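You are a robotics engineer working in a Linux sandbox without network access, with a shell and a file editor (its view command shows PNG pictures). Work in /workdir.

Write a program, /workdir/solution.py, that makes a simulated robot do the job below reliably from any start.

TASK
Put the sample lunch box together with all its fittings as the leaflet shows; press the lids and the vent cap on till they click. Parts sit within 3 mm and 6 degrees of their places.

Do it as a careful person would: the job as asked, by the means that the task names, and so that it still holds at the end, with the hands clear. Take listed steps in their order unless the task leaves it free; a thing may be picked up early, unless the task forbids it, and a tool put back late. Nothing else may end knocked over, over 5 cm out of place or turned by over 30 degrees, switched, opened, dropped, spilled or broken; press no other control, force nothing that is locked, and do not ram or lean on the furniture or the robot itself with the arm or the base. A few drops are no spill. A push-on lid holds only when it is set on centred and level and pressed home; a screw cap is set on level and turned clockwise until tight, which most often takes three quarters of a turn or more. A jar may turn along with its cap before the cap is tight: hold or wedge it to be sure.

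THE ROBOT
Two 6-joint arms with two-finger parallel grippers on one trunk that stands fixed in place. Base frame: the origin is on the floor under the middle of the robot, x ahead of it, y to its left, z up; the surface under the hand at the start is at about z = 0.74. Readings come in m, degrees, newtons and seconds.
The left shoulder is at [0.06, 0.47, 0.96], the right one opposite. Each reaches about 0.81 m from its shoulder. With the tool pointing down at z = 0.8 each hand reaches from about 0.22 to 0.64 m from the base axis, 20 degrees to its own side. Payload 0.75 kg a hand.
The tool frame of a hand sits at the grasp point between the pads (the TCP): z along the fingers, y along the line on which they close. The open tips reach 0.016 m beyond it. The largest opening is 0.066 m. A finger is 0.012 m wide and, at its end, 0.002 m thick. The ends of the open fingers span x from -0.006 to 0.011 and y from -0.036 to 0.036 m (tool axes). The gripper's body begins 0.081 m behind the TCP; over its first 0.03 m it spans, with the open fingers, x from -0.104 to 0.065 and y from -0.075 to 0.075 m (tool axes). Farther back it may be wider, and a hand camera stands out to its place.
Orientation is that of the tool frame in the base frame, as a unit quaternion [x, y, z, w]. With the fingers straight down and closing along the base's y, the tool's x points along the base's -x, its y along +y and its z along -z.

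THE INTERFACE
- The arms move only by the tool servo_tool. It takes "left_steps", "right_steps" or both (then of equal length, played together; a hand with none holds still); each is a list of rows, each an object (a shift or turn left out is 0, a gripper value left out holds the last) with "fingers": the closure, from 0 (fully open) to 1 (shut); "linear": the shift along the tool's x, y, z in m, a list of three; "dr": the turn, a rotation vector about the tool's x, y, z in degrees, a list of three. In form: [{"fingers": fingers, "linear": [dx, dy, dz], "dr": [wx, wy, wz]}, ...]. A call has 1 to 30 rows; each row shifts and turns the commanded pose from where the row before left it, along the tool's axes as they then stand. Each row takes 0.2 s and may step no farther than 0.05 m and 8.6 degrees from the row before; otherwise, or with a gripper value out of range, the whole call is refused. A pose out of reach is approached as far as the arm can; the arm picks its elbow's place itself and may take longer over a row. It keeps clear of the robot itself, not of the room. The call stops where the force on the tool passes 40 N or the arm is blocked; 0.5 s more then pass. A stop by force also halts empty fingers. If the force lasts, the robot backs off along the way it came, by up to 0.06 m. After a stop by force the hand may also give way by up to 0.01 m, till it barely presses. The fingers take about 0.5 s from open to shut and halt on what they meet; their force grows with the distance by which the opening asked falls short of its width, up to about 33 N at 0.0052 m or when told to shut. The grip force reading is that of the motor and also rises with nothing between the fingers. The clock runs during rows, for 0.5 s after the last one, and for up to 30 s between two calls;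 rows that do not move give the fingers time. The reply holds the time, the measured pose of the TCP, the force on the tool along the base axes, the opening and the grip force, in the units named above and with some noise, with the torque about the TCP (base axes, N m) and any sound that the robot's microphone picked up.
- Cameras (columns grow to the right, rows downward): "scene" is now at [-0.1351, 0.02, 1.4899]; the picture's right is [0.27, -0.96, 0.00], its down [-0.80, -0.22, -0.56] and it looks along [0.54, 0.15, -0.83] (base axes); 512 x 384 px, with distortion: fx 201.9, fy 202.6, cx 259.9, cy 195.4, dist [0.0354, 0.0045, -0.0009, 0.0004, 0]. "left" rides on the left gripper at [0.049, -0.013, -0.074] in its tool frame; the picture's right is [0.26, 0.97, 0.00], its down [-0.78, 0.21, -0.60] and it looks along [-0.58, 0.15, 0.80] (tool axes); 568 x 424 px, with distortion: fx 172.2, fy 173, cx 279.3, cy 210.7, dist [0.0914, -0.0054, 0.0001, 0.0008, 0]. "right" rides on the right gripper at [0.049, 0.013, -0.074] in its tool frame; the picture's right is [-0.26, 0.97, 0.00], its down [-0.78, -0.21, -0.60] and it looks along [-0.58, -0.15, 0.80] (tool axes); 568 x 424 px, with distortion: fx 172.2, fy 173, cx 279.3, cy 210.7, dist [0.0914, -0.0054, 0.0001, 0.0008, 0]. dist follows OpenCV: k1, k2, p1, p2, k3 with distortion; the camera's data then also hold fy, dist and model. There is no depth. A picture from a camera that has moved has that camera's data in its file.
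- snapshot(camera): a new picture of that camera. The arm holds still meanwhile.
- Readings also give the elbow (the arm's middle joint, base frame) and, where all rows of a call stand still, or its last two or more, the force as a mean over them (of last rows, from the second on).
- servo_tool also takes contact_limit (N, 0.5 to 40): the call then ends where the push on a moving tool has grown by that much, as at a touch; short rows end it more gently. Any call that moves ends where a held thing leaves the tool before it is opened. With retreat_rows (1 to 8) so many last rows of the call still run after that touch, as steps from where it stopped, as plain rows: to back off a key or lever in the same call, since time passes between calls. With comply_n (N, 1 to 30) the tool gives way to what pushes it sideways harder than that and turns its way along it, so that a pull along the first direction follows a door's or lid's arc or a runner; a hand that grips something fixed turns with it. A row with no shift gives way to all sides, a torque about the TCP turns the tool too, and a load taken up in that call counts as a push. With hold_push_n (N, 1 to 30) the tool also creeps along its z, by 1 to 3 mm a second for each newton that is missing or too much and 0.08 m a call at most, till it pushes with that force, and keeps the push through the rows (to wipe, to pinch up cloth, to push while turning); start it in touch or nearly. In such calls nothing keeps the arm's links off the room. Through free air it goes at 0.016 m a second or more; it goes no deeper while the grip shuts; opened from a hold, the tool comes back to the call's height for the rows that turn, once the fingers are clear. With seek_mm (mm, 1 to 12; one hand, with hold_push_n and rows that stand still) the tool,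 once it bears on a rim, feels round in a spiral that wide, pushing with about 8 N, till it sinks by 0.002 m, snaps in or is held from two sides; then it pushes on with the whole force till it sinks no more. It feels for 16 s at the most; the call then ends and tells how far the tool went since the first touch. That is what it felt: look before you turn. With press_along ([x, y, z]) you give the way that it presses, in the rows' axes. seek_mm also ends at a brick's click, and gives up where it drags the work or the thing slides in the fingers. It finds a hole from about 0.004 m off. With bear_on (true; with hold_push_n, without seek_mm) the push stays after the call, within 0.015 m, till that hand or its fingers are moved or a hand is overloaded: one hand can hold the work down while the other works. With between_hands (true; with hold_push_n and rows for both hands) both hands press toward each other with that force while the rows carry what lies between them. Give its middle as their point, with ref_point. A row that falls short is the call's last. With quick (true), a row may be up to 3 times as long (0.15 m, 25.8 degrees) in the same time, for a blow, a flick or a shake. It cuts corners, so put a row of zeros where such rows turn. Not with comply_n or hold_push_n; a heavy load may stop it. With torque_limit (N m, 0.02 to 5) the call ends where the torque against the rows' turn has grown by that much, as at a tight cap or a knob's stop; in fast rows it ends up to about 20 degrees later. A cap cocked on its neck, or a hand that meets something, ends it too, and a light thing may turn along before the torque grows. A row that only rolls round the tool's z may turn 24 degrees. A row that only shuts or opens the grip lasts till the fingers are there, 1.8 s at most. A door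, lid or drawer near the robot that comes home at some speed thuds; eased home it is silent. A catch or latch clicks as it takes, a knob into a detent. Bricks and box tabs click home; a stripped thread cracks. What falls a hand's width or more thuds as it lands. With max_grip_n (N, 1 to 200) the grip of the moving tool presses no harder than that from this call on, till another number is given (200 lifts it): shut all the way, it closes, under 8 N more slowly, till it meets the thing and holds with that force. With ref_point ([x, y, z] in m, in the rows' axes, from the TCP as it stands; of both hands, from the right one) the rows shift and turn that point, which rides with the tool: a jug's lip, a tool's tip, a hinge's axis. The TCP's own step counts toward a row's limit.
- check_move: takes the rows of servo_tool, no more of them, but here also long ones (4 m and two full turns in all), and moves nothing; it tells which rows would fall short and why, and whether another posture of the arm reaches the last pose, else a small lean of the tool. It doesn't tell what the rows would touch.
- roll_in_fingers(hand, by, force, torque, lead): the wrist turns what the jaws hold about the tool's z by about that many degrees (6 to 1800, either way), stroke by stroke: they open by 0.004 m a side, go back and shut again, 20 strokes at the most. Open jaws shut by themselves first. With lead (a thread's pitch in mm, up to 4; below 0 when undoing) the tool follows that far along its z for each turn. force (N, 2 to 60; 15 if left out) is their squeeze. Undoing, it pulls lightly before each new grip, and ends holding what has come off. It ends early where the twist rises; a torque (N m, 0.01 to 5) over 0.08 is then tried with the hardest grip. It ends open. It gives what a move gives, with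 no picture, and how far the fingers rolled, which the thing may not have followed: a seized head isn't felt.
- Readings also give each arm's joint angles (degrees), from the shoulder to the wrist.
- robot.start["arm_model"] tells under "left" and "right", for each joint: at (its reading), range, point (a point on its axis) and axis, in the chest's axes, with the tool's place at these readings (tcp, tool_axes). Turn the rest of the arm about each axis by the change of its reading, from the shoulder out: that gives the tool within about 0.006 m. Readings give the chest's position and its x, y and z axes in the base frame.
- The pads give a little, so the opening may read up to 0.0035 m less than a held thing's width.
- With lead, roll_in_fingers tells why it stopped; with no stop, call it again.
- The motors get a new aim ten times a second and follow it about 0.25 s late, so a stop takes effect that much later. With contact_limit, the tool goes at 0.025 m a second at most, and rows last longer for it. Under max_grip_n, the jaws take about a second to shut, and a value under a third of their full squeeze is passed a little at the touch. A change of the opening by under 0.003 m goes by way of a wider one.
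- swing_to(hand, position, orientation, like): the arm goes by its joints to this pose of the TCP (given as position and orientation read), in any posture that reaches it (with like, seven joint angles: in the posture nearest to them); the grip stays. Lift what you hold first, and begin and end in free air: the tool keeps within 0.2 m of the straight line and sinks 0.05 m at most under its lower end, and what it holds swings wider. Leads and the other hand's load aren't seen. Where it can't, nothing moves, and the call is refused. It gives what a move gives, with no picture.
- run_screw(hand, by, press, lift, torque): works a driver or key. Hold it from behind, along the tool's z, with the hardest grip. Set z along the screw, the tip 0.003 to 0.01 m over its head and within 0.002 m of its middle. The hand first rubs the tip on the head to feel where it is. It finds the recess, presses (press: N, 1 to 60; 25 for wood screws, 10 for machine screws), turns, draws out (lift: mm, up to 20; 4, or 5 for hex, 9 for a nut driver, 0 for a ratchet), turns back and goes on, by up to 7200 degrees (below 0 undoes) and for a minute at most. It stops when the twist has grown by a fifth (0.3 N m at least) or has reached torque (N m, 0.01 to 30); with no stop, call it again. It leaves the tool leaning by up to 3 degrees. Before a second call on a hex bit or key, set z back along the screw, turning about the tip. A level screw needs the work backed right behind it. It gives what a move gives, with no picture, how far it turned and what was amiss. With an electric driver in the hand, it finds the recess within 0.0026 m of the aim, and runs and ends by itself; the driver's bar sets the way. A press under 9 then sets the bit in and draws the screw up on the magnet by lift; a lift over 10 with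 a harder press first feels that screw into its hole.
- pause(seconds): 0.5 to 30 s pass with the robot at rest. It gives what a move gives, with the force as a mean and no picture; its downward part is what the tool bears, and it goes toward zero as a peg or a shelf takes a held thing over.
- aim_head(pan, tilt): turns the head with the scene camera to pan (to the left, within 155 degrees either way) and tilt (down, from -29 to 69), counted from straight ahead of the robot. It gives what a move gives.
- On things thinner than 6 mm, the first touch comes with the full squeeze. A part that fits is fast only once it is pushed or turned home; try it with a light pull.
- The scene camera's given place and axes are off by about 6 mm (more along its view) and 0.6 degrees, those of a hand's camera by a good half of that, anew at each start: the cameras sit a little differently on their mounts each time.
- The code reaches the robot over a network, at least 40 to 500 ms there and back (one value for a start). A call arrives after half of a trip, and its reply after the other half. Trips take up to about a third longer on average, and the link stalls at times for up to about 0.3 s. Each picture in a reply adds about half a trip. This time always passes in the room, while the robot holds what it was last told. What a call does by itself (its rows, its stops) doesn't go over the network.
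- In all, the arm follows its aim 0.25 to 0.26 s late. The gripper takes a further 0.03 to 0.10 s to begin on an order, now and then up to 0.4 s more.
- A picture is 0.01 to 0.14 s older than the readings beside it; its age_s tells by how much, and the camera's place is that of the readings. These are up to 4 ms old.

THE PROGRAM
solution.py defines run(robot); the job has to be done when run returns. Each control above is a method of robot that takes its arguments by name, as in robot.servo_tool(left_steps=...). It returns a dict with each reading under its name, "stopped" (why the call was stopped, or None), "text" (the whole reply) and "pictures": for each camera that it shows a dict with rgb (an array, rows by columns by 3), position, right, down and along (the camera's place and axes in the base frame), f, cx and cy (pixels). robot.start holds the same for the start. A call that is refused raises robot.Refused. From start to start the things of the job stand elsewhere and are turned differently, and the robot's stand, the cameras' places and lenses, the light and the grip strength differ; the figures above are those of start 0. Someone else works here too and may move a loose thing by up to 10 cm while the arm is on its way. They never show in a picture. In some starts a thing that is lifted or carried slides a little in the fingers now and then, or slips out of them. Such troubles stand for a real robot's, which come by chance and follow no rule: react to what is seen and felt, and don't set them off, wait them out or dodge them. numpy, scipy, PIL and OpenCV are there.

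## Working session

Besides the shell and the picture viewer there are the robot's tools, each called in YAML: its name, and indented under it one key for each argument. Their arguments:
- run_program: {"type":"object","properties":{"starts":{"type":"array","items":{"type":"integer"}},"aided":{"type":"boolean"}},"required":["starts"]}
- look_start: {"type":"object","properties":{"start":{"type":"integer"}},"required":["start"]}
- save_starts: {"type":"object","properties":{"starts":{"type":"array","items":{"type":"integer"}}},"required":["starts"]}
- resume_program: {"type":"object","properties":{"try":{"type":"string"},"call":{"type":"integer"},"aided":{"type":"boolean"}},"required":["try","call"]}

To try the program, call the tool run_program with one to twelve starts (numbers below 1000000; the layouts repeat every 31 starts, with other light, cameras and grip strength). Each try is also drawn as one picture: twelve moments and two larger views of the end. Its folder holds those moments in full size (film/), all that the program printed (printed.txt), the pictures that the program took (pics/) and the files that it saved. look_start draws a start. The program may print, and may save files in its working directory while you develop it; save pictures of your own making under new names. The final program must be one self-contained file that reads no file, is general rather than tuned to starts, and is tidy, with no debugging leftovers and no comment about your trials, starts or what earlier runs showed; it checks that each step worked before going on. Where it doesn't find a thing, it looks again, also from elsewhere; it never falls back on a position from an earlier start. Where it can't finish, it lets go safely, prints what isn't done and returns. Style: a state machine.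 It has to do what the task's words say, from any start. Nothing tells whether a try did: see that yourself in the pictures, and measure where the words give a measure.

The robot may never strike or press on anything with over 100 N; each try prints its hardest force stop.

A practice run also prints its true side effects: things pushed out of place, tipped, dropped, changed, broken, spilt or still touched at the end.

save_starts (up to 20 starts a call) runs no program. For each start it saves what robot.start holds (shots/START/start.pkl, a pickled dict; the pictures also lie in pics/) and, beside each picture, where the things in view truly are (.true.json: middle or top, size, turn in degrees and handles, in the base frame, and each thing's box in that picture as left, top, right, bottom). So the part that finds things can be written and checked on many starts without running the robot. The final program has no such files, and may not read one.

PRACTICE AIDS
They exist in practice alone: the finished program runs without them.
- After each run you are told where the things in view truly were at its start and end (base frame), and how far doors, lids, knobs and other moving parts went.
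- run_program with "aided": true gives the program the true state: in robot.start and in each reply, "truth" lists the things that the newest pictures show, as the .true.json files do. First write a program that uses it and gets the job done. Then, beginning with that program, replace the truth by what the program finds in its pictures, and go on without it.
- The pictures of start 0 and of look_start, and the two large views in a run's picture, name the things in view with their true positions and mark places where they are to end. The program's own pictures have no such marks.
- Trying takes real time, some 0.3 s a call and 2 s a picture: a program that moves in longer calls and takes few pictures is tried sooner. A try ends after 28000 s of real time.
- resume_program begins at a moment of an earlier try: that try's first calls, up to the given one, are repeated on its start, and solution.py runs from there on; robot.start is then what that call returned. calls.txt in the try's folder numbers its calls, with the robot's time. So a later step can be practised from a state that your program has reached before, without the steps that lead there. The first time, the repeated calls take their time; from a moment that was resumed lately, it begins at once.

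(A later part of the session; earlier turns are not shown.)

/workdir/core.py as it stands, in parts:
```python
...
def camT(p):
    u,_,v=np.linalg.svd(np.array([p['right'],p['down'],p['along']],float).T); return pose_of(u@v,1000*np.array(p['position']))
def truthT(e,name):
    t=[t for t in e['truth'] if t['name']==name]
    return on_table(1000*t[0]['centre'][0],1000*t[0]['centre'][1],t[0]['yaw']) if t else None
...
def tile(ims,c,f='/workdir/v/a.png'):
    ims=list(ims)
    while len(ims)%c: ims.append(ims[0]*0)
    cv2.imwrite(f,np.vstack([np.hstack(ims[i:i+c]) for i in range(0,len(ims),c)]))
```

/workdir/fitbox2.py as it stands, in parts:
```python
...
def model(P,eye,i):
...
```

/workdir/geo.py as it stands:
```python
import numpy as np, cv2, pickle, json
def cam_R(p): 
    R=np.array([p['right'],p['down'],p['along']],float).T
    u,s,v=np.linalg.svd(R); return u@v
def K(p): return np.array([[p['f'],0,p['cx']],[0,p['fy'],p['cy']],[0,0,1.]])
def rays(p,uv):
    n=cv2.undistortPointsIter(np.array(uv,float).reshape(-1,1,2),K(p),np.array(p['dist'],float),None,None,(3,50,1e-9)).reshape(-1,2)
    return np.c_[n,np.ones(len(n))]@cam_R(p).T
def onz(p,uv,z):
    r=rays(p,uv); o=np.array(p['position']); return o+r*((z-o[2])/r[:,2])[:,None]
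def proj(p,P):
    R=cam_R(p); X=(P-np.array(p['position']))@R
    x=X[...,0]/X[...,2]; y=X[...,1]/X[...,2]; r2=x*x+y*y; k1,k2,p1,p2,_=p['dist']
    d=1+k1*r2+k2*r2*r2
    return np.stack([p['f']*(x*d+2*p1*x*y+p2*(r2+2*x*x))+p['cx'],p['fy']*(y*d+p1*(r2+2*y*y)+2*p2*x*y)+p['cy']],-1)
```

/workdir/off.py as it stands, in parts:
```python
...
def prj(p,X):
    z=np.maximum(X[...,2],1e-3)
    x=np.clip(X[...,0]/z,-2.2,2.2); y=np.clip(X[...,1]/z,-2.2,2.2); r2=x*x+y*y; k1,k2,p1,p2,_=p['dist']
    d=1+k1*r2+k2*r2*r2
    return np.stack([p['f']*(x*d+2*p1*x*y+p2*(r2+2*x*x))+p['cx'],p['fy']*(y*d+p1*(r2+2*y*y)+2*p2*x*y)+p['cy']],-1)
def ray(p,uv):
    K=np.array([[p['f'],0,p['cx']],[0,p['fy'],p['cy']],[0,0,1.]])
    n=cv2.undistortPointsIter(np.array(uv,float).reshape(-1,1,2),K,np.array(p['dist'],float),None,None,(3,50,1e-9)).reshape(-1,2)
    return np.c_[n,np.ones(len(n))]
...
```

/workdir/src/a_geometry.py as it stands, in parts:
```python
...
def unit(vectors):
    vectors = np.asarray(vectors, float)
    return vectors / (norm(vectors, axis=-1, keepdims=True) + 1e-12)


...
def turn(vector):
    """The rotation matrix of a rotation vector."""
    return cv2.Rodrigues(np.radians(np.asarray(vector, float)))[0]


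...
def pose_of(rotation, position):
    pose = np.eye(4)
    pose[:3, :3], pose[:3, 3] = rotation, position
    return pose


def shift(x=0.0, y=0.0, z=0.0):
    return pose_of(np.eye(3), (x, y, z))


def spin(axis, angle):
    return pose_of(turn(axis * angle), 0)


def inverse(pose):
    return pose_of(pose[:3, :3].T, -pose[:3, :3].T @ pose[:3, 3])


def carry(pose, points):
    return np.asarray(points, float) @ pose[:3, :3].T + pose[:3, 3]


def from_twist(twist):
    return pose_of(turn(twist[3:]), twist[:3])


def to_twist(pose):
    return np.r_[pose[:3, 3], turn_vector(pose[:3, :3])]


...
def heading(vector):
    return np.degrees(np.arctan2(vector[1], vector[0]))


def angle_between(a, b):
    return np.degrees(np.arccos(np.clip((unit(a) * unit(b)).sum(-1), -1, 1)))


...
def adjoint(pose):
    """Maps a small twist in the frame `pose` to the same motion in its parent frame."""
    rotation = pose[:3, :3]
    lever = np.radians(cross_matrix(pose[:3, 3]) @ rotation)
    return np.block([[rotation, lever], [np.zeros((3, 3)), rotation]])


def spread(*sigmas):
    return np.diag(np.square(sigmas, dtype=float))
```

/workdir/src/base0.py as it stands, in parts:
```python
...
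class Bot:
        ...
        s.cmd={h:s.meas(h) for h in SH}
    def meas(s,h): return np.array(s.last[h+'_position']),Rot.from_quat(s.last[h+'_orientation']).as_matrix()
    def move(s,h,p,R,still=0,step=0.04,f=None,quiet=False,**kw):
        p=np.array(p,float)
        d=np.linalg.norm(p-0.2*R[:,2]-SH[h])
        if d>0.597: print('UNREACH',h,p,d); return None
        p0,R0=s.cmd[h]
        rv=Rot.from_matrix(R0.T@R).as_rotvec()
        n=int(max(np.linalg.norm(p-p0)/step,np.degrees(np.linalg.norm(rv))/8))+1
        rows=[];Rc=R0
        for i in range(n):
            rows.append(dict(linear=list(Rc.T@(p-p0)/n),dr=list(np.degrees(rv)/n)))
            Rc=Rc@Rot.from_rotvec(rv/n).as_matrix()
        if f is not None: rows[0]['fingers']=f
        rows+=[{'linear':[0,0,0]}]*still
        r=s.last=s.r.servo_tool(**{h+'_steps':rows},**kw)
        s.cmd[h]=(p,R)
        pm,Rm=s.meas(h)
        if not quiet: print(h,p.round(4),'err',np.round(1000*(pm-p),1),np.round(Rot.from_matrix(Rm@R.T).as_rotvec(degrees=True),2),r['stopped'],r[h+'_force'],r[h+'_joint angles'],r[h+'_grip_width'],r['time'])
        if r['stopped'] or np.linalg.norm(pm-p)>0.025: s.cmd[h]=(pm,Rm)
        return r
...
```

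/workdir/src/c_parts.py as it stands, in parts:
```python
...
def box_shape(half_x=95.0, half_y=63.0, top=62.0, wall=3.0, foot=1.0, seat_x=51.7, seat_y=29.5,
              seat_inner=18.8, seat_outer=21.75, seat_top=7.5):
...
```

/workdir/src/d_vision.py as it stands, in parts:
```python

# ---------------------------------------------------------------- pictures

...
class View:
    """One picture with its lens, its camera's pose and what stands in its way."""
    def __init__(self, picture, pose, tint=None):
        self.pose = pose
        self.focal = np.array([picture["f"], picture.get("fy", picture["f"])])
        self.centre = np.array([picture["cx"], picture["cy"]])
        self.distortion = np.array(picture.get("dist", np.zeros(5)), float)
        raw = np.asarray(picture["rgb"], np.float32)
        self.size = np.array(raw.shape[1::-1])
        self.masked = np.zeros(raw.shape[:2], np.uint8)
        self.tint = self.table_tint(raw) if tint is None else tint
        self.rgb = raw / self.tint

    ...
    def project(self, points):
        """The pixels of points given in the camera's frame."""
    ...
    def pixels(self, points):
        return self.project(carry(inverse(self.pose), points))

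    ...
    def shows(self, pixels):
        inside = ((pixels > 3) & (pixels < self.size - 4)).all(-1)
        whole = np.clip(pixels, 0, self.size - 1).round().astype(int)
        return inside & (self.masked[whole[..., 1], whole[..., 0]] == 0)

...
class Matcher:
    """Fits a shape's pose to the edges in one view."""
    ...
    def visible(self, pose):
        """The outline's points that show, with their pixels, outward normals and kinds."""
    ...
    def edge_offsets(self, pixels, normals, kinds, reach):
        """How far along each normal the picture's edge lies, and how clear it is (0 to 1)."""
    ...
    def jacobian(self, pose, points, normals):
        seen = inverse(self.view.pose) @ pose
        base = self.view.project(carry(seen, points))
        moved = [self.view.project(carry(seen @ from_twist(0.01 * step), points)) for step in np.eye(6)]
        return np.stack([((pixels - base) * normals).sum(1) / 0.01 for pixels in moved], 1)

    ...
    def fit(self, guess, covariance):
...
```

```bash
cd /workdir; cat > reg.py <<'E'
from core import *
A=pickle.load(open('v/arm.pkl','rb'))
AM=pickle.load(open('shots/0/start.pkl','rb'))['arm_model']
def chain(h,q):
    m=AM[h];M=np.eye(4);ax=[];pt=[]
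    for j in (0,1,3,4,5,6):
        a=unit(m['axis'][j]);p=1000*np.array(m['point'][j])+[0,0,960]
        ax.append(M[:3,:3]@a);pt.append(carry(M,p));R=turn(a*(q[j]-m['at'][j]));M=M@pose_of(R,p-R@p)
    return np.array(ax),np.array(pt),M@pose_of(np.array(m['tool_axes']).T,1000*np.array(m['tcp'])+[0,0,960])
def data():
 for run in ('006_start10','006_start3','006_start41'):
  L=pickle.load(open(f'runs/{run}/log.pkl','rb'))
  for h in('left','right'):
    D=[];qp=None
    for i,e in enumerate(L):
        if e['h']!=h: continue
        q=np.array(e['last'][h+'_joint angles']); dq=q-qp if qp is not None else q*0; qp=q
        if e['tag']!='box' : continue
        C=camT(e['pic']);Ct,f=A[run,i];B=truthT(e,'sample lunch box')
        ax,pt,tool=chain(h,q)
        y=to_twist(inverse(B)@Ct@inverse(C)@B)
        Ab=adjoint(inverse(B))
        J=Ab@np.c_[np.radians(np.cross(pt,ax)),ax].T
        ms=[(2,(pt[1]+pt[2])/2,1.2),(3,(pt[2]+pt[4])/2,1.2),(5,(pt[4]*2+tool[:3,3])/3,0.9)]
        g=np.array([sum(m*9.8*np.cross(c-pt[j],-Z)@ax[j]/1000 for k,c,m in ms if j<k+(k==5)) for j in range(6)])
        D.append(dict(y=y,J=J,M=adjoint(inverse(B)@C),g=g,q=q[[0,1,3,4,5,6]],dq=dq[[0,1,3,4,5,6]],W=np.linalg.cholesky(np.linalg.inv(f[3]+spread(.3,.3,.3,.1,.1,.1))).T))
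    yield run,h,D
if __name__=='__main__':
 np.set_printoptions(precision=2)
 for run,h,D in data():
    print(run,h)
    for name,ex,sg in (('base',lambda d:np.zeros((6,0)),[]),('grav',lambda d:d['J']*d['g'],[1]*6),('sgn g',lambda d:d['J']*np.tanh(d['g']/0.05),[1]*6),('lash',lambda d:d['J']*np.sign(d['dq']),[1]*6),('scale',lambda d:d['J']*d['q']/57,[2]*6)):
        H=[np.c_[d['M'],d['J'],ex(d)] for d in D]; s=np.r_[3,3,3,.3,.3,.3,[3]*6,sg]
        x=np.linalg.lstsq(np.vstack([d['W']@a for d,a in zip(D,H)]+[np.diag(1/s)]),np.concatenate([d['W']@d['y'] for d in D]+[s*0]),rcond=None)[0]
        r=np.array([d['y']-a@x for d,a in zip(D,H)])
        print('  ',name,r.std(0),x[:6] if name=='base' else '',x[6:12],x[12:])
E
python3 reg.py
```

```text
006_start10 left
   base [0.88 0.77 0.93 0.7  0.49 0.22] [-0.96  5.28  0.02 -0.06  0.12  0.08] [-0.99  0.01  0.04  3.31 -0.61  0.05] []
   grav [0.88 0.74 0.87 0.71 0.49 0.21]  [-0.99 -0.22  0.09  3.33 -0.58  0.04] [ 0.    0.02 -0.    0.   -0.49 -0.  ]
   sgn g [0.91 0.74 0.93 0.69 0.49 0.22]  [-0.99 -0.04  0.09  3.32 -0.47  0.05] [-0.   -0.    0.01  0.02 -0.19 -0.04]
   lash [0.8  0.71 0.94 0.7  0.49 0.21]  [-0.99  0.    0.07  3.32 -0.64  0.04] [-0.   -0.   -0.   -0.02  0.05 -0.01]
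   scale [0.88 0.74 0.89 0.7  0.5  0.21]  [-1.26 -0.4   0.15  3.33 -0.71  0.03] [ 0.29  0.26  0.06 -0.05  0.11  0.03]
006_start10 right
   base [0.58 0.64 0.69 0.65 0.56 0.18] [-0.89  4.74  0.26 -0.21 -0.1  -0.15] [-0.21 -0.01 -0.12  0.74  0.1  -3.27] []
   grav [0.56 0.65 0.66 0.65 0.57 0.18]  [-0.21 -0.23  0.14  0.75  0.13 -3.28] [ 0.    0.02 -0.05  0.2  -0.17  0.  ]
   sgn g [0.58 0.64 0.7  0.65 0.56 0.18]  [-0.21 -0.07 -0.06  0.75 -0.12 -3.28] [ 0.   -0.01 -0.01  0.03  0.23  0.07]
   lash [0.57 0.63 0.69 0.65 0.56 0.18]  [-0.21 -0.01 -0.1   0.75  0.07 -3.28] [-0.02  0.    0.   -0.04  0.02  0.  ]
   scale [0.57 0.64 0.66 0.64 0.59 0.14]  [-0.21 -0.22 -0.65  0.76 -0.11 -3.28] [0.   0.45 0.34 0.01 0.31 0.07]
006_start3 left
   base [0.59 0.64 0.91 0.7  0.42 0.19] [-0.12 -0.5  -9.22 -0.23  0.25  0.11] [-0.56  0.11 -0.03  1.54  0.05  2.72] []
   grav [0.56 0.64 0.9  0.72 0.43 0.19]  [-0.55  0.02  0.14  1.54  0.09  2.72] [-0.    0.02 -0.06 -0.25 -0.17 -0.  ]
   sgn g [0.59 0.65 0.91 0.71 0.42 0.19]  [-0.56  0.15 -0.06  1.54  0.08  2.72] [-0.    0.02 -0.01 -0.02 -0.04 -0.1 ]
   lash [0.57 0.64 0.91 0.7  0.42 0.2 ]  [-0.55  0.14 -0.05  1.54  0.05  2.72] [-0.02  0.01 -0.   -0.02 -0.01 -0.01]
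   scale [0.58 0.65 0.9  0.71 0.42 0.19]  [-0.57  0.07 -0.13  1.55  0.06  2.72] [0.02 0.18 0.04 0.05 0.01 0.03]
006_start3 right
   base [0.63 0.98 1.2  0.95 0.57 0.26] [ 3.92  1.72 -4.04 -0.31 -0.13 -0.13] [-0.65  0.35 -0.15  2.08 -0.42 -1.  ] []
   grav [0.63 1.   1.17 0.96 0.57 0.26]  [-0.65  0.13  0.13  2.09 -0.34 -1.  ] [ 0.    0.02 -0.06 -0.1  -0.54  0.01]
   sgn g [0.62 0.98 1.2  0.95 0.57 0.26]  [-0.65  0.28 -0.1   2.09  0.29 -1.  ] [-0.    0.03 -0.01  0.01 -0.73  0.13]
   lash [0.62 0.95 1.21 0.95 0.57 0.26]  [-0.64  0.34 -0.12  2.07 -0.43 -0.99] [0.01 0.01 0.02 0.02 0.03 0.02]
   scale [0.63 0.98 1.18 0.94 0.57 0.26]  [-0.81 -0.15 -0.83  2.09 -0.88 -1.01] [0.17 0.67 0.55 0.03 0.59 0.07]
006_start41 left
   base [0.45 0.55 0.66 0.57 0.26 0.13] [-1.61  0.34 -8.43  0.02 -0.22 -0.17] [-1.04 -0.16  0.31  3.22 -0.64 -0.17] []
   grav [0.34 0.44 0.59 0.54 0.27 0.15]  [-1.06 -0.6   0.26  3.27 -0.68 -0.23] [-0.    0.01  0.08  0.77 -0.48 -0.  ]
   sgn g [0.41 0.44 0.64 0.54 0.26 0.15]  [-1.06 -0.37  0.48  3.26 -0.44 -0.22] [ 0.   -0.04  0.05  0.1  -0.31  0.  ]
   lash [0.33 0.47 0.63 0.56 0.27 0.14]  [-1.05 -0.17  0.35  3.23 -0.69 -0.2 ] [-0.01  0.01 -0.   -0.02  0.06  0.03]
   scale [0.32 0.41 0.62 0.53 0.26 0.13]  [-1.71 -1.19  0.59  3.25 -0.71 -0.23] [ 0.72  0.44  0.17 -0.32  0.14  0.03]
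006_start41 right
   base [0.56 0.69 0.81 0.64 0.37 0.17] [-2.33 -0.41 -6.47 -0.2  -0.22 -0.17] [-0.29 -0.22  0.14  0.77  0.   -3.08] []
   grav [0.57 0.69 0.75 0.64 0.39 0.17]  [-0.29 -0.65  0.54  0.78 -0.02 -3.09] [-0.    0.03 -0.08  0.27  0.18  0.  ]
   sgn g [0.56 0.69 0.82 0.64 0.37 0.17]  [-0.29 -0.2   0.12  0.77 -0.14 -3.08] [ 0.   -0.02  0.01  0.    0.16 -0.  ]
   lash [0.55 0.67 0.8  0.64 0.37 0.17]  [-0.29 -0.21  0.15  0.77 -0.03 -3.06] [-0.02  0.    0.01 -0.01  0.02  0.05]
   scale [0.55 0.67 0.72 0.63 0.39 0.16]  [-0.62 -0.89 -0.71  0.8  -0.1  -3.1 ] [ 0.35  0.91  0.6  -0.03  0.36  0.05]
```

```bash
cd /workdir; cat > ba.py <<'E'
from reg import *
np.set_printoptions(precision=2)
BOX=box_shape()
def groups(P,eye):
    """displacement bases per parameter for points P"""
    G={}
    long=(abs(P[:,1])>59)&(abs(P[:,0])<90); end=abs(P[:,0])>91
    out=long[:,None]*np.sign(P[:,1:2])*Y+end[:,None]*np.sign(P[:,:1])*X
    top=P[:,2]>61; outer=(abs(P[:,1])>62)|(abs(P[:,0])>94); foot=P[:,2]<2; seat=~(long|end)
    c=np.c_[np.full(len(P),51.7),29.5*np.sign(P[:,1]),P[:,2]]; rad=unit(P-c); r=norm(P-c,axis=1)
    front=((eye-P)*out).sum(1)>0
    g={'rim_out_sil':top&outer&~front,'rim_out_cr':top&outer&front,'rim_in_sil':top&~outer&front,'rim_in_cr':top&~outer&~front,'foot':foot}
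    for k,m in g.items(): G[k+'_o']=out*m[:,None]; G[k+'_z']=Z*m[:,None]
    G['len']=out*end[:,None]
    G['sx']=X*seat[:,None];G['sy']=Y*np.sign(P[:,1:2])*seat[:,None];G['sz']=Z*seat[:,None]
    G['r0']=rad*(seat&(r<20))[:,None];G['r1']=rad*(seat&(r>20))[:,None]
    return G
S=[]
for run in ('006_start10','006_start3','006_start41'):
  L=pickle.load(open(f'runs/{run}/log.pkl','rb'))
  for h in('left','right'):
    D=[]
    for i,e in enumerate(L):
        if e['h']!=h or e['tag']!='box': continue
        C=camT(e['pic']);Ct,f=A[run,i];B=truthT(e,'sample lunch box')
        v=View(e['pic'],Ct);v.masked=cv2.dilate((cv2.blur(v.rgb.mean(2),(5,5))<0.33).astype(np.uint8),np.ones((9,9)))
        m=Matcher(v,BOX);P,px,n,k=m.visible(B);off,cl=m.edge_offsets(px,n,k,2.0);Jp=m.jacobian(B,P,n)
        ax,pt,tool=chain(h,e['last'][h+'_joint angles'])
        y=to_twist(inverse(B)@Ct@inverse(C)@B)
        H=np.c_[adjoint(inverse(B)@C),adjoint(inverse(B))@np.c_[np.radians(np.cross(pt,ax)),ax].T]
        G=groups(P,carry(inverse(B),Ct[:3,3]))
        Jg=np.stack([((v.pixels(carry(B,P+0.01*d))-px)*n).sum(1)/0.01 for d in G.values()],1)
        Jl=np.c_[((px-v.centre)*n).sum(1)*0.01,n]
        D.append((Jp,H,y,Jg,Jl,off,cl,ax,pt,C,Ct,B))
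    S.append(D)
pickle.dump((S,list(G)),open('v/ba.pkl','wb'))
E
python3 ba.py; cat > ba2.py <<'E'
from core import *
np.set_printoptions(precision=2)
S,names=pickle.load(open('v/ba.pkl','rb')); ng=len(names)
for lens in (1e-3,1):
  x=np.zeros(ng+15*6); sig=np.r_[[1.0]*ng,np.tile([5,5,5,.3,.3,.3]+[3]*6+[lens]*3,6)]
  for it in range(8):
    N=np.diag(1/sig**2);b=-x/sig**2;rs=[];pv=[]
    for k,D in enumerate(S):
        sl=np.r_[0:ng,ng+15*k:ng+15*k+15];a=x[sl][ng:];per=[]
        for Jp,H,y,Jg,Jl,off,cl,ax,pt,C,Ct,B in D:
            M=np.eye(4)
            for j in range(6): R=turn(ax[j]*a[6+j]);M=M@pose_of(R,pt[j]-R@pt[j])
            Cm=M@C@from_twist(a[:6]); d=to_twist(inverse(B)@Ct@inverse(Cm)@B)
            r=off-Jp@d-Jg@x[:ng]-Jl@a[12:]; J=np.c_[Jg,-Jp@H,Jl]
            w=cl/(1+(r/(20 if it<2 else 0.7))**2)**2
            N[np.ix_(sl,sl)]+=J.T@(J*w[:,None]);b[sl]+=J.T@(w*r);rs.append(np.median(abs(r[cl>0.3])))
            per.append(np.linalg.solve(Jp.T@(Jp*w[:,None])+1e-3*np.eye(6),Jp.T@(w*r)))
        pv.append(np.std(per,0))
    x+=np.linalg.solve(N,b)
  print(np.mean(rs),{n:round(float(v),2) for n,v in zip(names,x)});print(x[ng:].reshape(6,15));print(np.array(pv))
E
python3 ba2.py
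```

```text
0.26967511990709186 {'rim_out_sil_o': -0.2, 'rim_out_sil_z': -2.83, 'rim_out_cr_o': -0.94, 'rim_out_cr_z': -2.53, 'rim_in_sil_o': 0.03, 'rim_in_sil_z': -1.91, 'rim_in_cr_o': 0.24, 'rim_in_cr_z': -2.35, 'foot_o': -1.81, 'foot_z': -1.43, 'len': -0.07, 'sx': -0.84, 'sy': -0.55, 'sz': -0.12, 'r0': -0.36, 'r1': -0.45}
[[-1.61  4.18  1.4  -0.11  0.23  0.08 -1.01  0.19  0.02  3.37 -0.61 -0.08 -0.   -0.   -0.  ]
 [-1.52  4.09  2.37 -0.06 -0.02 -0.05 -0.16  0.06 -0.06  0.59  0.03 -3.18 -0.   -0.   -0.  ]
 [ 0.37 -2.17 -7.99 -0.46  0.19  0.08 -0.57  0.21  0.06  1.56 -0.11  2.7   0.   -0.   -0.  ]
 [ 4.3  -0.13 -1.2  -0.34 -0.26 -0.15 -0.62  0.22  0.17  2.01 -0.65 -1.12  0.   -0.   -0.  ]
 [-2.11 -0.71 -8.38 -0.2  -0.08  0.   -1.05  0.33 -0.07  3.3  -0.44 -0.09 -0.   -0.   -0.  ]
 [-2.25 -1.39 -5.35 -0.27 -0.19 -0.14 -0.27 -0.02  0.08  0.65 -0.03 -3.02  0.   -0.   -0.  ]]
[[0.21 0.2  0.34 0.11 0.16 0.06]
 [0.23 0.19 0.23 0.18 0.14 0.06]
 [0.17 0.15 0.21 0.12 0.16 0.07]
 [0.14 0.22 0.27 0.17 0.12 0.07]
 [0.22 0.3  0.42 0.15 0.19 0.11]
 [0.19 0.2  0.18 0.14 0.11 0.08]]
0.26697857440581485 {'rim_out_sil_o': -0.17, 'rim_out_sil_z': -2.9, 'rim_out_cr_o': -0.91, 'rim_out_cr_z': -2.62, 'rim_in_sil_o': 0.08, 'rim_in_sil_z': -1.98, 'rim_in_cr_o': 0.31, 'rim_in_cr_z': -2.47, 'foot_o': -1.69, 'foot_z': -1.48, 'len': -0.06, 'sx': -0.79, 'sy': -0.49, 'sz': -0.31, 'r0': -0.32, 'r1': -0.41}
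[[-1.65  3.87  2.    0.04  0.16  0.03 -1.01  0.25 -0.02  3.36 -0.6  -0.09 -0.35 -0.39 -0.97]
 [-1.58  4.06  2.62 -0.04 -0.05 -0.08 -0.17  0.06 -0.04  0.59  0.01 -3.17 -0.24 -0.25 -0.14]
 [ 0.37 -2.27 -7.73 -0.33  0.09  0.04 -0.57  0.23  0.05  1.55 -0.11  2.7  -0.07 -0.44 -0.57]
 [ 4.2  -0.18 -0.93 -0.19 -0.33 -0.18 -0.62  0.22  0.18  2.01 -0.66 -1.09 -0.07 -0.41 -0.59]
 [-2.07 -0.83 -7.87 -0.07 -0.16 -0.07 -1.05  0.36 -0.08  3.3  -0.45 -0.15 -0.27 -0.4  -0.7 ]
 [-2.36 -1.27 -5.67 -0.24 -0.22 -0.19 -0.27 -0.    0.07  0.66 -0.04 -2.97  0.16 -0.27 -0.09]]
[[0.18 0.22 0.34 0.12 0.11 0.06]
 [0.22 0.19 0.21 0.18 0.13 0.06]
 [0.17 0.13 0.21 0.13 0.12 0.06]
 [0.15 0.23 0.28 0.18 0.12 0.07]
 [0.21 0.31 0.43 0.16 0.17 0.11]
 [0.19 0.21 0.2  0.15 0.1  0.08]]
```

```bash
cd /workdir; sed -i 's/self.centre = np.array(\[picture\["cx"\], picture\["cy"\]\])/self.centre = np.array([picture["cx"], picture["cy"]]) - 0.5/' src/d_vision.py; sed -i "s/+p\['cx'\]/+p['cx']-0.5/; s/+p\['cy'\]/+p['cy']-0.5/; s/K=np.array(\[\[p\['f'\],0,p\['cx'\]\],\[0,p\['fy'\],p\['cy'\]\]/K=np.array([[p['f'],0,p['cx']-.5],[0,p['fy'],p['cy']-.5]/" off.py
cat > fitfing2.py <<'E'
from core import *
np.set_printoptions(precision=2)
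# line: a, b, inward
LINES=np.array([[(-6.8,-.5,17.5),(-36,9,-43),(1,0,0)],[(2.3,2,20),(13,22.7,-32),(-1,-1,0)],[(1.3,0,21),(-6,0,18),(0,0,-1)],[(-25,8,-56),(-25,8,-66),(1,0,0)]],float)
class FS:
    colour='black'
    def __init__(s,L,w): s.L=L;s.w=w
    def outline(s,eye=None,up=None):
        o=[]
        for sg in(-1,1):
            for (a,b,i),n in zip(s.L,(24,24,3,0)):
                t=np.linspace(.08,.95,n) if n>3 else np.array([.3,.5,.7])[:n]
                o+=[np.array([a+(b-a)*k+Y*s.w/2,unit(b-a),unit(i)])*[1,sg,1] for k in t]
        o=np.array(o); return Outline(o[:,0],o[:,1],o[:,2],np.full(len(o),DARK_EDGE))
def toolT(d,h): return pose_of(Rotation.from_quat(d[h+'_orientation']).as_matrix(),1000*np.array(d[h+'_position']))
known=[[-1.65,3.87,2.,0.04,0.16,0.03],[-1.58,4.06,2.62,-0.04,-0.05,-0.08],[0.37,-2.27,-7.73,-0.33,0.09,0.04],[4.2,-0.18,-0.93,-0.19,-0.33,-0.18],[-2.07,-0.83,-7.87,-0.07,-0.16,-0.07],[-2.36,-1.27,-5.67,-0.24,-0.22,-0.19]]
cams=[]
for run in ('006_start10','006_start3','006_start41'):
  L=pickle.load(open(f'runs/{run}/log.pkl','rb'))
  for h in('left','right'):
    E=[e for e in L if e['h']==h and e['tag']=='fing'][:3]
    cams.append((inverse(toolT(E[2]['last'],h))@camT(E[2]['pic']),[(e['pic'],w) for e,w in zip(E,(66,49.5,33))])); print([e['last'][h+'_grip_width'] for e in E])
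for s in range(12,28):
    d=pickle.load(open(f'shots/{s}/start.pkl','rb'))
    for h in('left','right'): cams.append((inverse(toolT(d,h))@camT(d['pictures'][h]),[(d['pictures'][h],66)]))
V=[[(View(p,np.eye(4),np.percentile(p['rgb'],80,axis=(0,1)).astype(np.float32)),w) for p,w in c[1]] for c in cams]
x=np.zeros((len(cams),6));Ln=LINES.copy()
for it,reach in enumerate((6,4,3,2,1.5)):
    C=[]
    for k,(G,_) in enumerate(cams):
        if it<3:
            v,w=V[k][0];v.pose=G;Ad=adjoint(G)
            f=Matcher(v,FS(Ln,w)).fit(np.eye(4),Ad@spread(3.5,3.5,5,.4,.4,.4)@Ad.T); x[k]=to_twist(inverse(G)@inverse(f.pose)@G)
            if it==2 and f.support<.7: print(k,f.support)
        for v,w in V[k]:
            v.pose=G@from_twist(x[k]);o=FS(Ln,w).outline();px=v.pixels(o.points);n=unit((v.pixels(o.points+.1*o.tangents)-px)[:,::-1]*(1,-1));n*=-np.sign((n*(v.pixels(o.points+.1*o.inward)-px)).sum(1))[:,None]
            off,cl=Matcher(v,FS(Ln,w)).edge_offsets(px,n,o.kinds,reach);C.append((k,v,w,px+off[:,None]*n,n,cl*v.shows(px)))
    t=np.concatenate([np.linspace(.08,.95,24)]*2+[[.3,.5,.7]]);li=np.repeat([0,1,2],[24,24,3])
    def f(z):
        Lx=Ln[:,:2]+z[:24].reshape(4,2,3);xs=z[24:].reshape(-1,6);o=[z[:24]*0.05,(xs/[3,3,5,.3,.3,.3]).ravel()*.3,((xs[:6]-known)/[.5,.5,.7,.15,.15,.15]).ravel()*.3]
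        P=Lx[li,0]+(Lx[li,1]-Lx[li,0])*t[:,None]
        for k,v,w,q,n,cl in C:
            Q=np.r_[(P+Y*w/2)*[1,-1,1],P+Y*w/2]
            o.append(((v.project(carry(inverse(cams[k][0]@from_twist(xs[k])),Q))-q)*n).sum(1)*cl)
        return np.concatenate(o)
    r=least_squares(f,np.r_[np.zeros(24),x.ravel()],loss='soft_l1',f_scale=.5,max_nfev=10)
    Ln[:,:2]+=r.x[:24].reshape(4,2,3);x=r.x[24:].reshape(-1,6);print(np.median(abs(r.fun)))
print(Ln[:3,:2].reshape(3,6));print(x[:6]-known);print(x.mean(0),x.std(0))
E
time python3 fitfing2.py
```

```text
[0.0659, 0.05, 0.033]
[0.0659, 0.05, 0.033]
[0.066, 0.05, 0.033]
[0.066, 0.05, 0.033]
[0.0661, 0.0501, 0.033]
[0.0661, 0.0501, 0.033]
0.10811418480802262
0.08474749541861826
0.07792944273721142
0.07008225279111974
0.06919551323545234
[[ -4.79   0.88   7.43 -28.2    7.43 -57.46]
 [  3.28  -6.41  36.6   15.4   18.08 -21.15]
 [-50.91  -0.16  17.57  61.96   0.62  14.11]]
[[-0.41 -0.62  1.03 -0.05  0.08 -0.19]
 [ 0.43  0.22 -1.03 -0.01  0.05 -0.07]
 [-0.65 -0.05 -1.35  0.06  0.05 -0.05]
 [ 0.2  -0.19  1.02  0.15 -0.04 -0.23]
 [ 0.82 -0.72  2.06  0.15 -0.01 -0.22]
 [-0.4   0.99 -0.91  0.07 -0.2   0.13]]
[-0.8   0.28 -0.76 -0.07 -0.05 -0.09] [2.41 2.35 4.21 0.18 0.28 0.21]
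real	1m28.029s
user	1m37.044s
sys	0m1.308s
```

```bash
cd /workdir; cat > src/e_kinematics.py <<'E'


# ---------------------------------------------------------------- kinematics

class Linkage:
    """An arm's six joints: swivel, shoulder, elbow, forearm roll, wrist pitch and tool roll."""

    LOW = np.array([-170, -100, 22, -170, 12, -170])
    HIGH = np.array([170, 68, 160, 170, 122, 170])

    def __init__(self, model, chest):
        points = 1000 * np.array(model["point"])
        side = model["axis"][0][2]
        self.signs = np.array([side, 1, 1, side, 1, side])
        angles = self.signed(model["at"])
        self.shoulder = 1000 * np.array(chest) + points[1]
        self.upper = (turn(Z * angles[0]) @ turn(Y * angles[1])).T @ (points[3] - points[1]) * (1, 0, 1)
        self.fore = norm(points[5] - points[3])
        self.hand = norm(1000 * np.array(model["tcp"]) - points[5])

    def signed(self, readings):
        return np.delete(readings, 2) * self.signs

    def frames(self, angles):
        """The tool's pose, and each joint's axis and a point on it."""
        rotation, rotations = np.eye(3), []
        for axis, angle in zip((Z, Y, Y, Z, Y, Z), angles):
            rotation = rotation @ turn(axis * angle)
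            rotations.append(rotation)
        elbow = self.shoulder + rotations[1] @ self.upper
        wrist = elbow + rotations[2][:, 2] * self.fore
        axes = np.array([r[:, i] for r, i in zip(rotations, (2, 1, 1, 2, 1, 2))])
        points = np.array([self.shoulder, self.shoulder, elbow, wrist, wrist, wrist])
        return pose_of(rotation, wrist + rotation[:, 2] * self.hand), axes, points

    def tool(self, angles):
        return self.frames(angles)[0]

    def jacobian(self, angles):
        """The tool's shift and turn, along the base axes, for a degree of each joint."""
        tool, axes, points = self.frames(angles)
        return np.c_[np.radians(np.cross(axes, tool[:3, 3] - points)), axes].T

    def angles(self, tool):
        """The joint angles for a tool pose; out of reach, the elbow comes out straight."""
        wrist = tool[:3, 3] - tool[:3, 2] * self.hand - self.shoulder
        upper, far = norm(self.upper), norm(wrist)
        crook = np.degrees(np.arctan2(self.upper[0], self.upper[2]))
        bend = np.arccos(np.clip((far ** 2 - upper ** 2 - self.fore ** 2) / (2 * upper * self.fore), -1, 1))
        lift = np.arctan2(self.fore * np.sin(bend), upper + self.fore * np.cos(bend))
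        swivel = heading(wrist)
        shoulder = np.degrees(np.arctan2(norm(wrist[:2]), wrist[2]) - lift) - crook
        elbow = np.degrees(bend) + crook
        rest = (turn(Z * swivel) @ turn(Y * (shoulder + elbow))).T @ tool[:3, :3]
        return np.array([swivel, shoulder, elbow, heading(rest[:, 2]), angle_between(rest[:, 2], Z),
                         heading((-rest[2, 0], rest[2, 1]))])

    def margin(self, angles):
        """How far the nearest joint limit is."""
        return min((angles - self.LOW).min(), (self.HIGH - angles).min())
E
python3 - <<'E'
from core import *
for s,run in ((10,'006_start10'),(3,'006_start3')):
  d=pickle.load(open(f'shots/{s}/start.pkl','rb'));L=pickle.load(open(f'runs/{run}/log.pkl','rb'))
  for h in('left','right'):
    K=Linkage(d['arm_model'][h],d['chest position']);print(K.shoulder,K.upper,K.fore,K.hand)
    r=np.array([K.angles(pose_of(Rotation.from_quat(e['last'][h+'_orientation']).as_matrix(),1000*np.array(e['last'][h+'_position'])))-K.signed(e['last'][h+'_joint angles']) for e in L if e['h']==h])
    print(r.mean(0).round(2).tolist(),r.std(0).round(2).tolist())
E
cat src/a_* src/e_* - > solution.py <<'E'
import pickle
def run(robot):
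    rng=np.random.default_rng(0); log=[]
    for h,sg in(('left',1),('right',-1)):
        K=Linkage(robot.start['arm_model'][h],robot.start['chest position'])
        for P in (shift(400,120*sg,900)@spin(Y,170),shift(380,330*sg,870)@spin(Z,70)@spin(Y,180),shift(600,150*sg,880)@spin(Z,-30*sg)@spin(Y,140)):
            r=robot.swing_to(hand=h,position=list(P[:3,3]/1000),orientation=list(Rotation.from_matrix(P[:3,:3]).as_quat()))
            q0=K.angles(P); cmd=P; log.append((h,q0,r,'swing'))
            for i in range(25):
                q=q0+rng.uniform(-1.6,1.6,6)*[1,1,1,2,2,2]; T=K.tool(q); tw=to_twist(inverse(cmd)@T)/2
                half=cmd@from_twist(tw); tw2=to_twist(inverse(half)@T)
                r=robot.servo_tool(**{h+'_steps':[dict(linear=list(t[:3]/1000),dr=list(t[3:])) for t in(tw,tw2)]}); cmd=T
                log.append((h,q,r,'move'))
                r=robot.pause(seconds=1.0); log.append((h,q,r,'pause'))
        if h=='left':
            print(robot.check_move(left_steps=[dict(linear=[0,0,0.01])]))
            print(robot.check_move(left_steps=[dict(linear=[0,0,0.3])])['text'])
            print(log[0][2]['text'][-300:])
        P=shift(350,400*sg,1000)@spin(Y,180)
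        robot.swing_to(hand=h,position=list(P[:3,3]/1000),orientation=list(Rotation.from_matrix(P[:3,:3]).as_quat()))
    pickle.dump(log,open('log.pkl','wb'))
E
```

```text
[ 60.1 470.  960.1] [ 59.5  -0.  300. ] 300.0482794484914 199.75439920061834
[-0.0, -0.02, 0.05, -0.03, -0.06, -0.02] [0.03, 0.05, 0.09, 0.09, 0.09, 0.09]
[  60.1 -470.   960.1] [ 59.6   0.  300. ] 300.0139330097854 199.73317200705546
[0.01, -0.0, 0.05, -0.0, -0.07, 0.05] [0.04, 0.05, 0.07, 0.11, 0.1, 0.13]
[ 59.9 470.  959.9] [ 59.5   0.  300. ] 300.0142329957031 199.75172089371344
[0.01, -0.01, -0.03, -0.0, 0.01, -0.03] [0.04, 0.05, 0.06, 0.11, 0.06, 0.11]
[  59.9 -470.   959.9] [ 59.5   0.  300. ] 299.9468786302001 199.73930509541682
[-0.01, 0.01, -0.03, -0.0, 0.01, 0.03] [0.04, 0.04, 0.09, 0.11, 0.09, 0.11]
```

run_program:
  starts: [3]
  aided: true

```text
start 3: the program ran to its end; ended at 416 s after 310 calls; force stops 0; side effects: none; picture: runs/007_start3/film.png
truly, at the start (base frame, m): sample lunch box middle [0.43, 0.06, 0.771], turned -90.0 degrees; grooved divider middle [0.388, 0.222, 0.744], turned 171.0 degrees; short divider middle [0.256, 0.275, 0.762], turned -89.0 degrees; orange sauce pot middle [0.349, -0.088, 0.754], turned -151.0 degrees; purple sauce pot middle [0.425, -0.086, 0.754], turned 115.0 degrees; cutlery rest middle [0.565, 0.29, 0.744], turned 95.0 degrees; thick spoon middle [0.406, -0.171, 0.746], turned -13.0 degrees; thick fork middle [0.304, 0.073, 0.746], turned -109.0 degrees; orange pot lid middle [0.268, -0.192, 0.746], turned 141.0 degrees; purple pot lid middle [0.542, -0.082, 0.746], turned -23.0 degrees; lunch box lid middle [0.57, 0.06, 0.757], turned -90.0 degrees; vent cap middle [0.572, -0.149, 0.748], turned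 -131.0 degrees; divider holder middle [0.278, 0.275, 0.748], turned -89.0 degrees; two numeral middle [0.335, -0.267, 0.78], turned -90.0 degrees; yuan sign middle [0.415, -0.267, 0.78], turned -90.0 degrees; seven numeral middle [0.335, -0.323, 0.78], turned -90.0 degrees
truly, at the end (base frame, m): sample lunch box middle [0.43, 0.06, 0.771], turned -90.0 degrees; grooved divider middle [0.388, 0.222, 0.744], turned 171.0 degrees; short divider middle [0.256, 0.275, 0.762], turned -89.0 degrees; orange sauce pot middle [0.349, -0.088, 0.754], turned -151.0 degrees; purple sauce pot middle [0.425, -0.086, 0.754], turned 115.0 degrees; cutlery rest middle [0.565, 0.29, 0.744], turned 95.0 degrees; thick spoon middle [0.406, -0.171, 0.746], turned -13.0 degrees; thick fork middle [0.304, 0.073, 0.746], turned -109.0 degrees; orange pot lid middle [0.268, -0.192, 0.746], turned 141.0 degrees; purple pot lid middle [0.542, -0.082, 0.746], turned -23.0 degrees; lunch box lid middle [0.57, 0.06, 0.757], turned -90.0 degrees; vent cap middle [0.572, -0.149, 0.748], turned -131.0 degrees; seven numeral middle [0.335, -0.323, 0.78], turned -90.0 degrees; nine numeral middle [0.415, -0.323, 0.78], turned -90.0 degrees; two numeral middle [0.335, -0.267, 0.78], turned -90.0 degrees; yuan sign middle [0.415, -0.267, 0.78], turned -90.0 degrees
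rt divider', 'centre': [0.256, 0.275, 0.762], 'size': [0.097, 0.004, 0.035], 'yaw': -89.0, 'tilt': 0, 'foot_top_z': [0.745, 0.78]}, {'name': 'orange sauce pot', 'centre': [0.349, -0.088, 0.754], 'size': [0.036, 0.036, 0.028], 'yaw': -151.0, 'tilt': 0, 'foot_top_z': [0.74, 0.768]}, {'name': 'purple sauce pot', 'centre': [0.425, -0.086, 0.754], 'size': [0.036, 0.036, 0.028], 'yaw': 115.0, 'tilt': 0, 'foot_top_z': [0.74, 0.768]}, {'name': 'cutlery rest', 'centre': [0.565, 0.29, 0.744], 'size': [0.182, 0.056, 0.009], 'yaw': 95.0, 'tilt': 0, 'foot_top_z': [0.74, 0.749]}, {'name': 'thick spoon', 'centre': [0.406, -0.171, 0.746], 'size': [0.139, 0.022, 0.013], 'yaw': -13.0, 'tilt': 0, 'foot_top_z': [0.74, 0.753]}, {'name': 'thick fork', 'centre': [0.304, 0.073, 0.746], 'size': [0.14, 0.021, 0.013], 'yaw': -109.0, 'tilt': 0, 'foot_top_z': [0.74, 0.753]}, {'name': 'orange pot lid', 'centre': [0.268, -0.192, 0.746], 'size': [0.041, 0.041, 0.012], 'yaw': 141.0, 'tilt': 0, 'foot_top_z': [0.74, 0.751]}, {'name': 'purple pot lid', 'centre': [0.542, -0.082, 0.746], 'size': [0.041, 0.041, 0.012], 'yaw': -23.0, 'tilt': 0, 'foot_top_z': [0.74, 0.751]}, {'name': 'lunch box lid', 'centre': [0.57, 0.06, 0.757], 'size': [0.197, 0.133, 0.035], 'yaw': -90.0, 'tilt': 0, 'foot_top_z': [0.74, 0.775]}, {'name': 'vent cap', 'centre': [0.572, -0.149, 0.748], 'size': [0.02, 0.02, 0.016], 'yaw': -131.0, 'tilt': 0, 'foot_top_z': [0.74, 0.756]}, {'name': 'lunch box leaflet', 'centre': [0.77, 0.073, 0.873], 'size': [0.42, 0.193, 0.265], 'yaw': -87.0, 'tilt': 0, 'foot_top_z': [0.74, 1.005]}, {'name': 'two numeral', 'centre': [0.335, -0.267, 0.78], 'size': [0.038, 0.008, 0.071], 'yaw': -90.0, 'tilt': 0, 'foot_top_z': [0.745, 0.816]}, {'name': 'yuan sign', 'centre': [0.415, -0.267, 0.78], 'size': [0.038, 0.008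, 0.07], 'yaw': -90.0, 'tilt': 0, 'foot_top_z': [0.745, 0.815]}, {'name': 'seven numeral', 'centre': [0.335, -0.323, 0.78], 'size': [0.038, 0.008, 0.07], 'yaw': -90.0, 'tilt': 0, 'foot_top_z': [0.745, 0.815]}], 'pictures': {}}
left hand would fall short: row 1 (row 1: joint 2 at its end (1 is at the shoulder); short by 0.162 m and 0.0 degrees; no clear posture reaches the last pose from here)
rque: [-0.01, 0.15, 0.05]
right_grip_width: 0.066
right_grip_force: 0.0
right_joint angles: [50.1, 7.6, 0.0, 75.6, 0.1, 97.9, 49.9]
right_elbow: [0.123, -0.3941, 1.249]
chest position: [-0.0001, -0.0, 0.9599]
chest axes: [[1.0, 0.0, 0.0], [0.0, 1.0, 0.0], [0.0, 0.0, 1.0]]
head pan, tilt: [1.5, 55.6]
```

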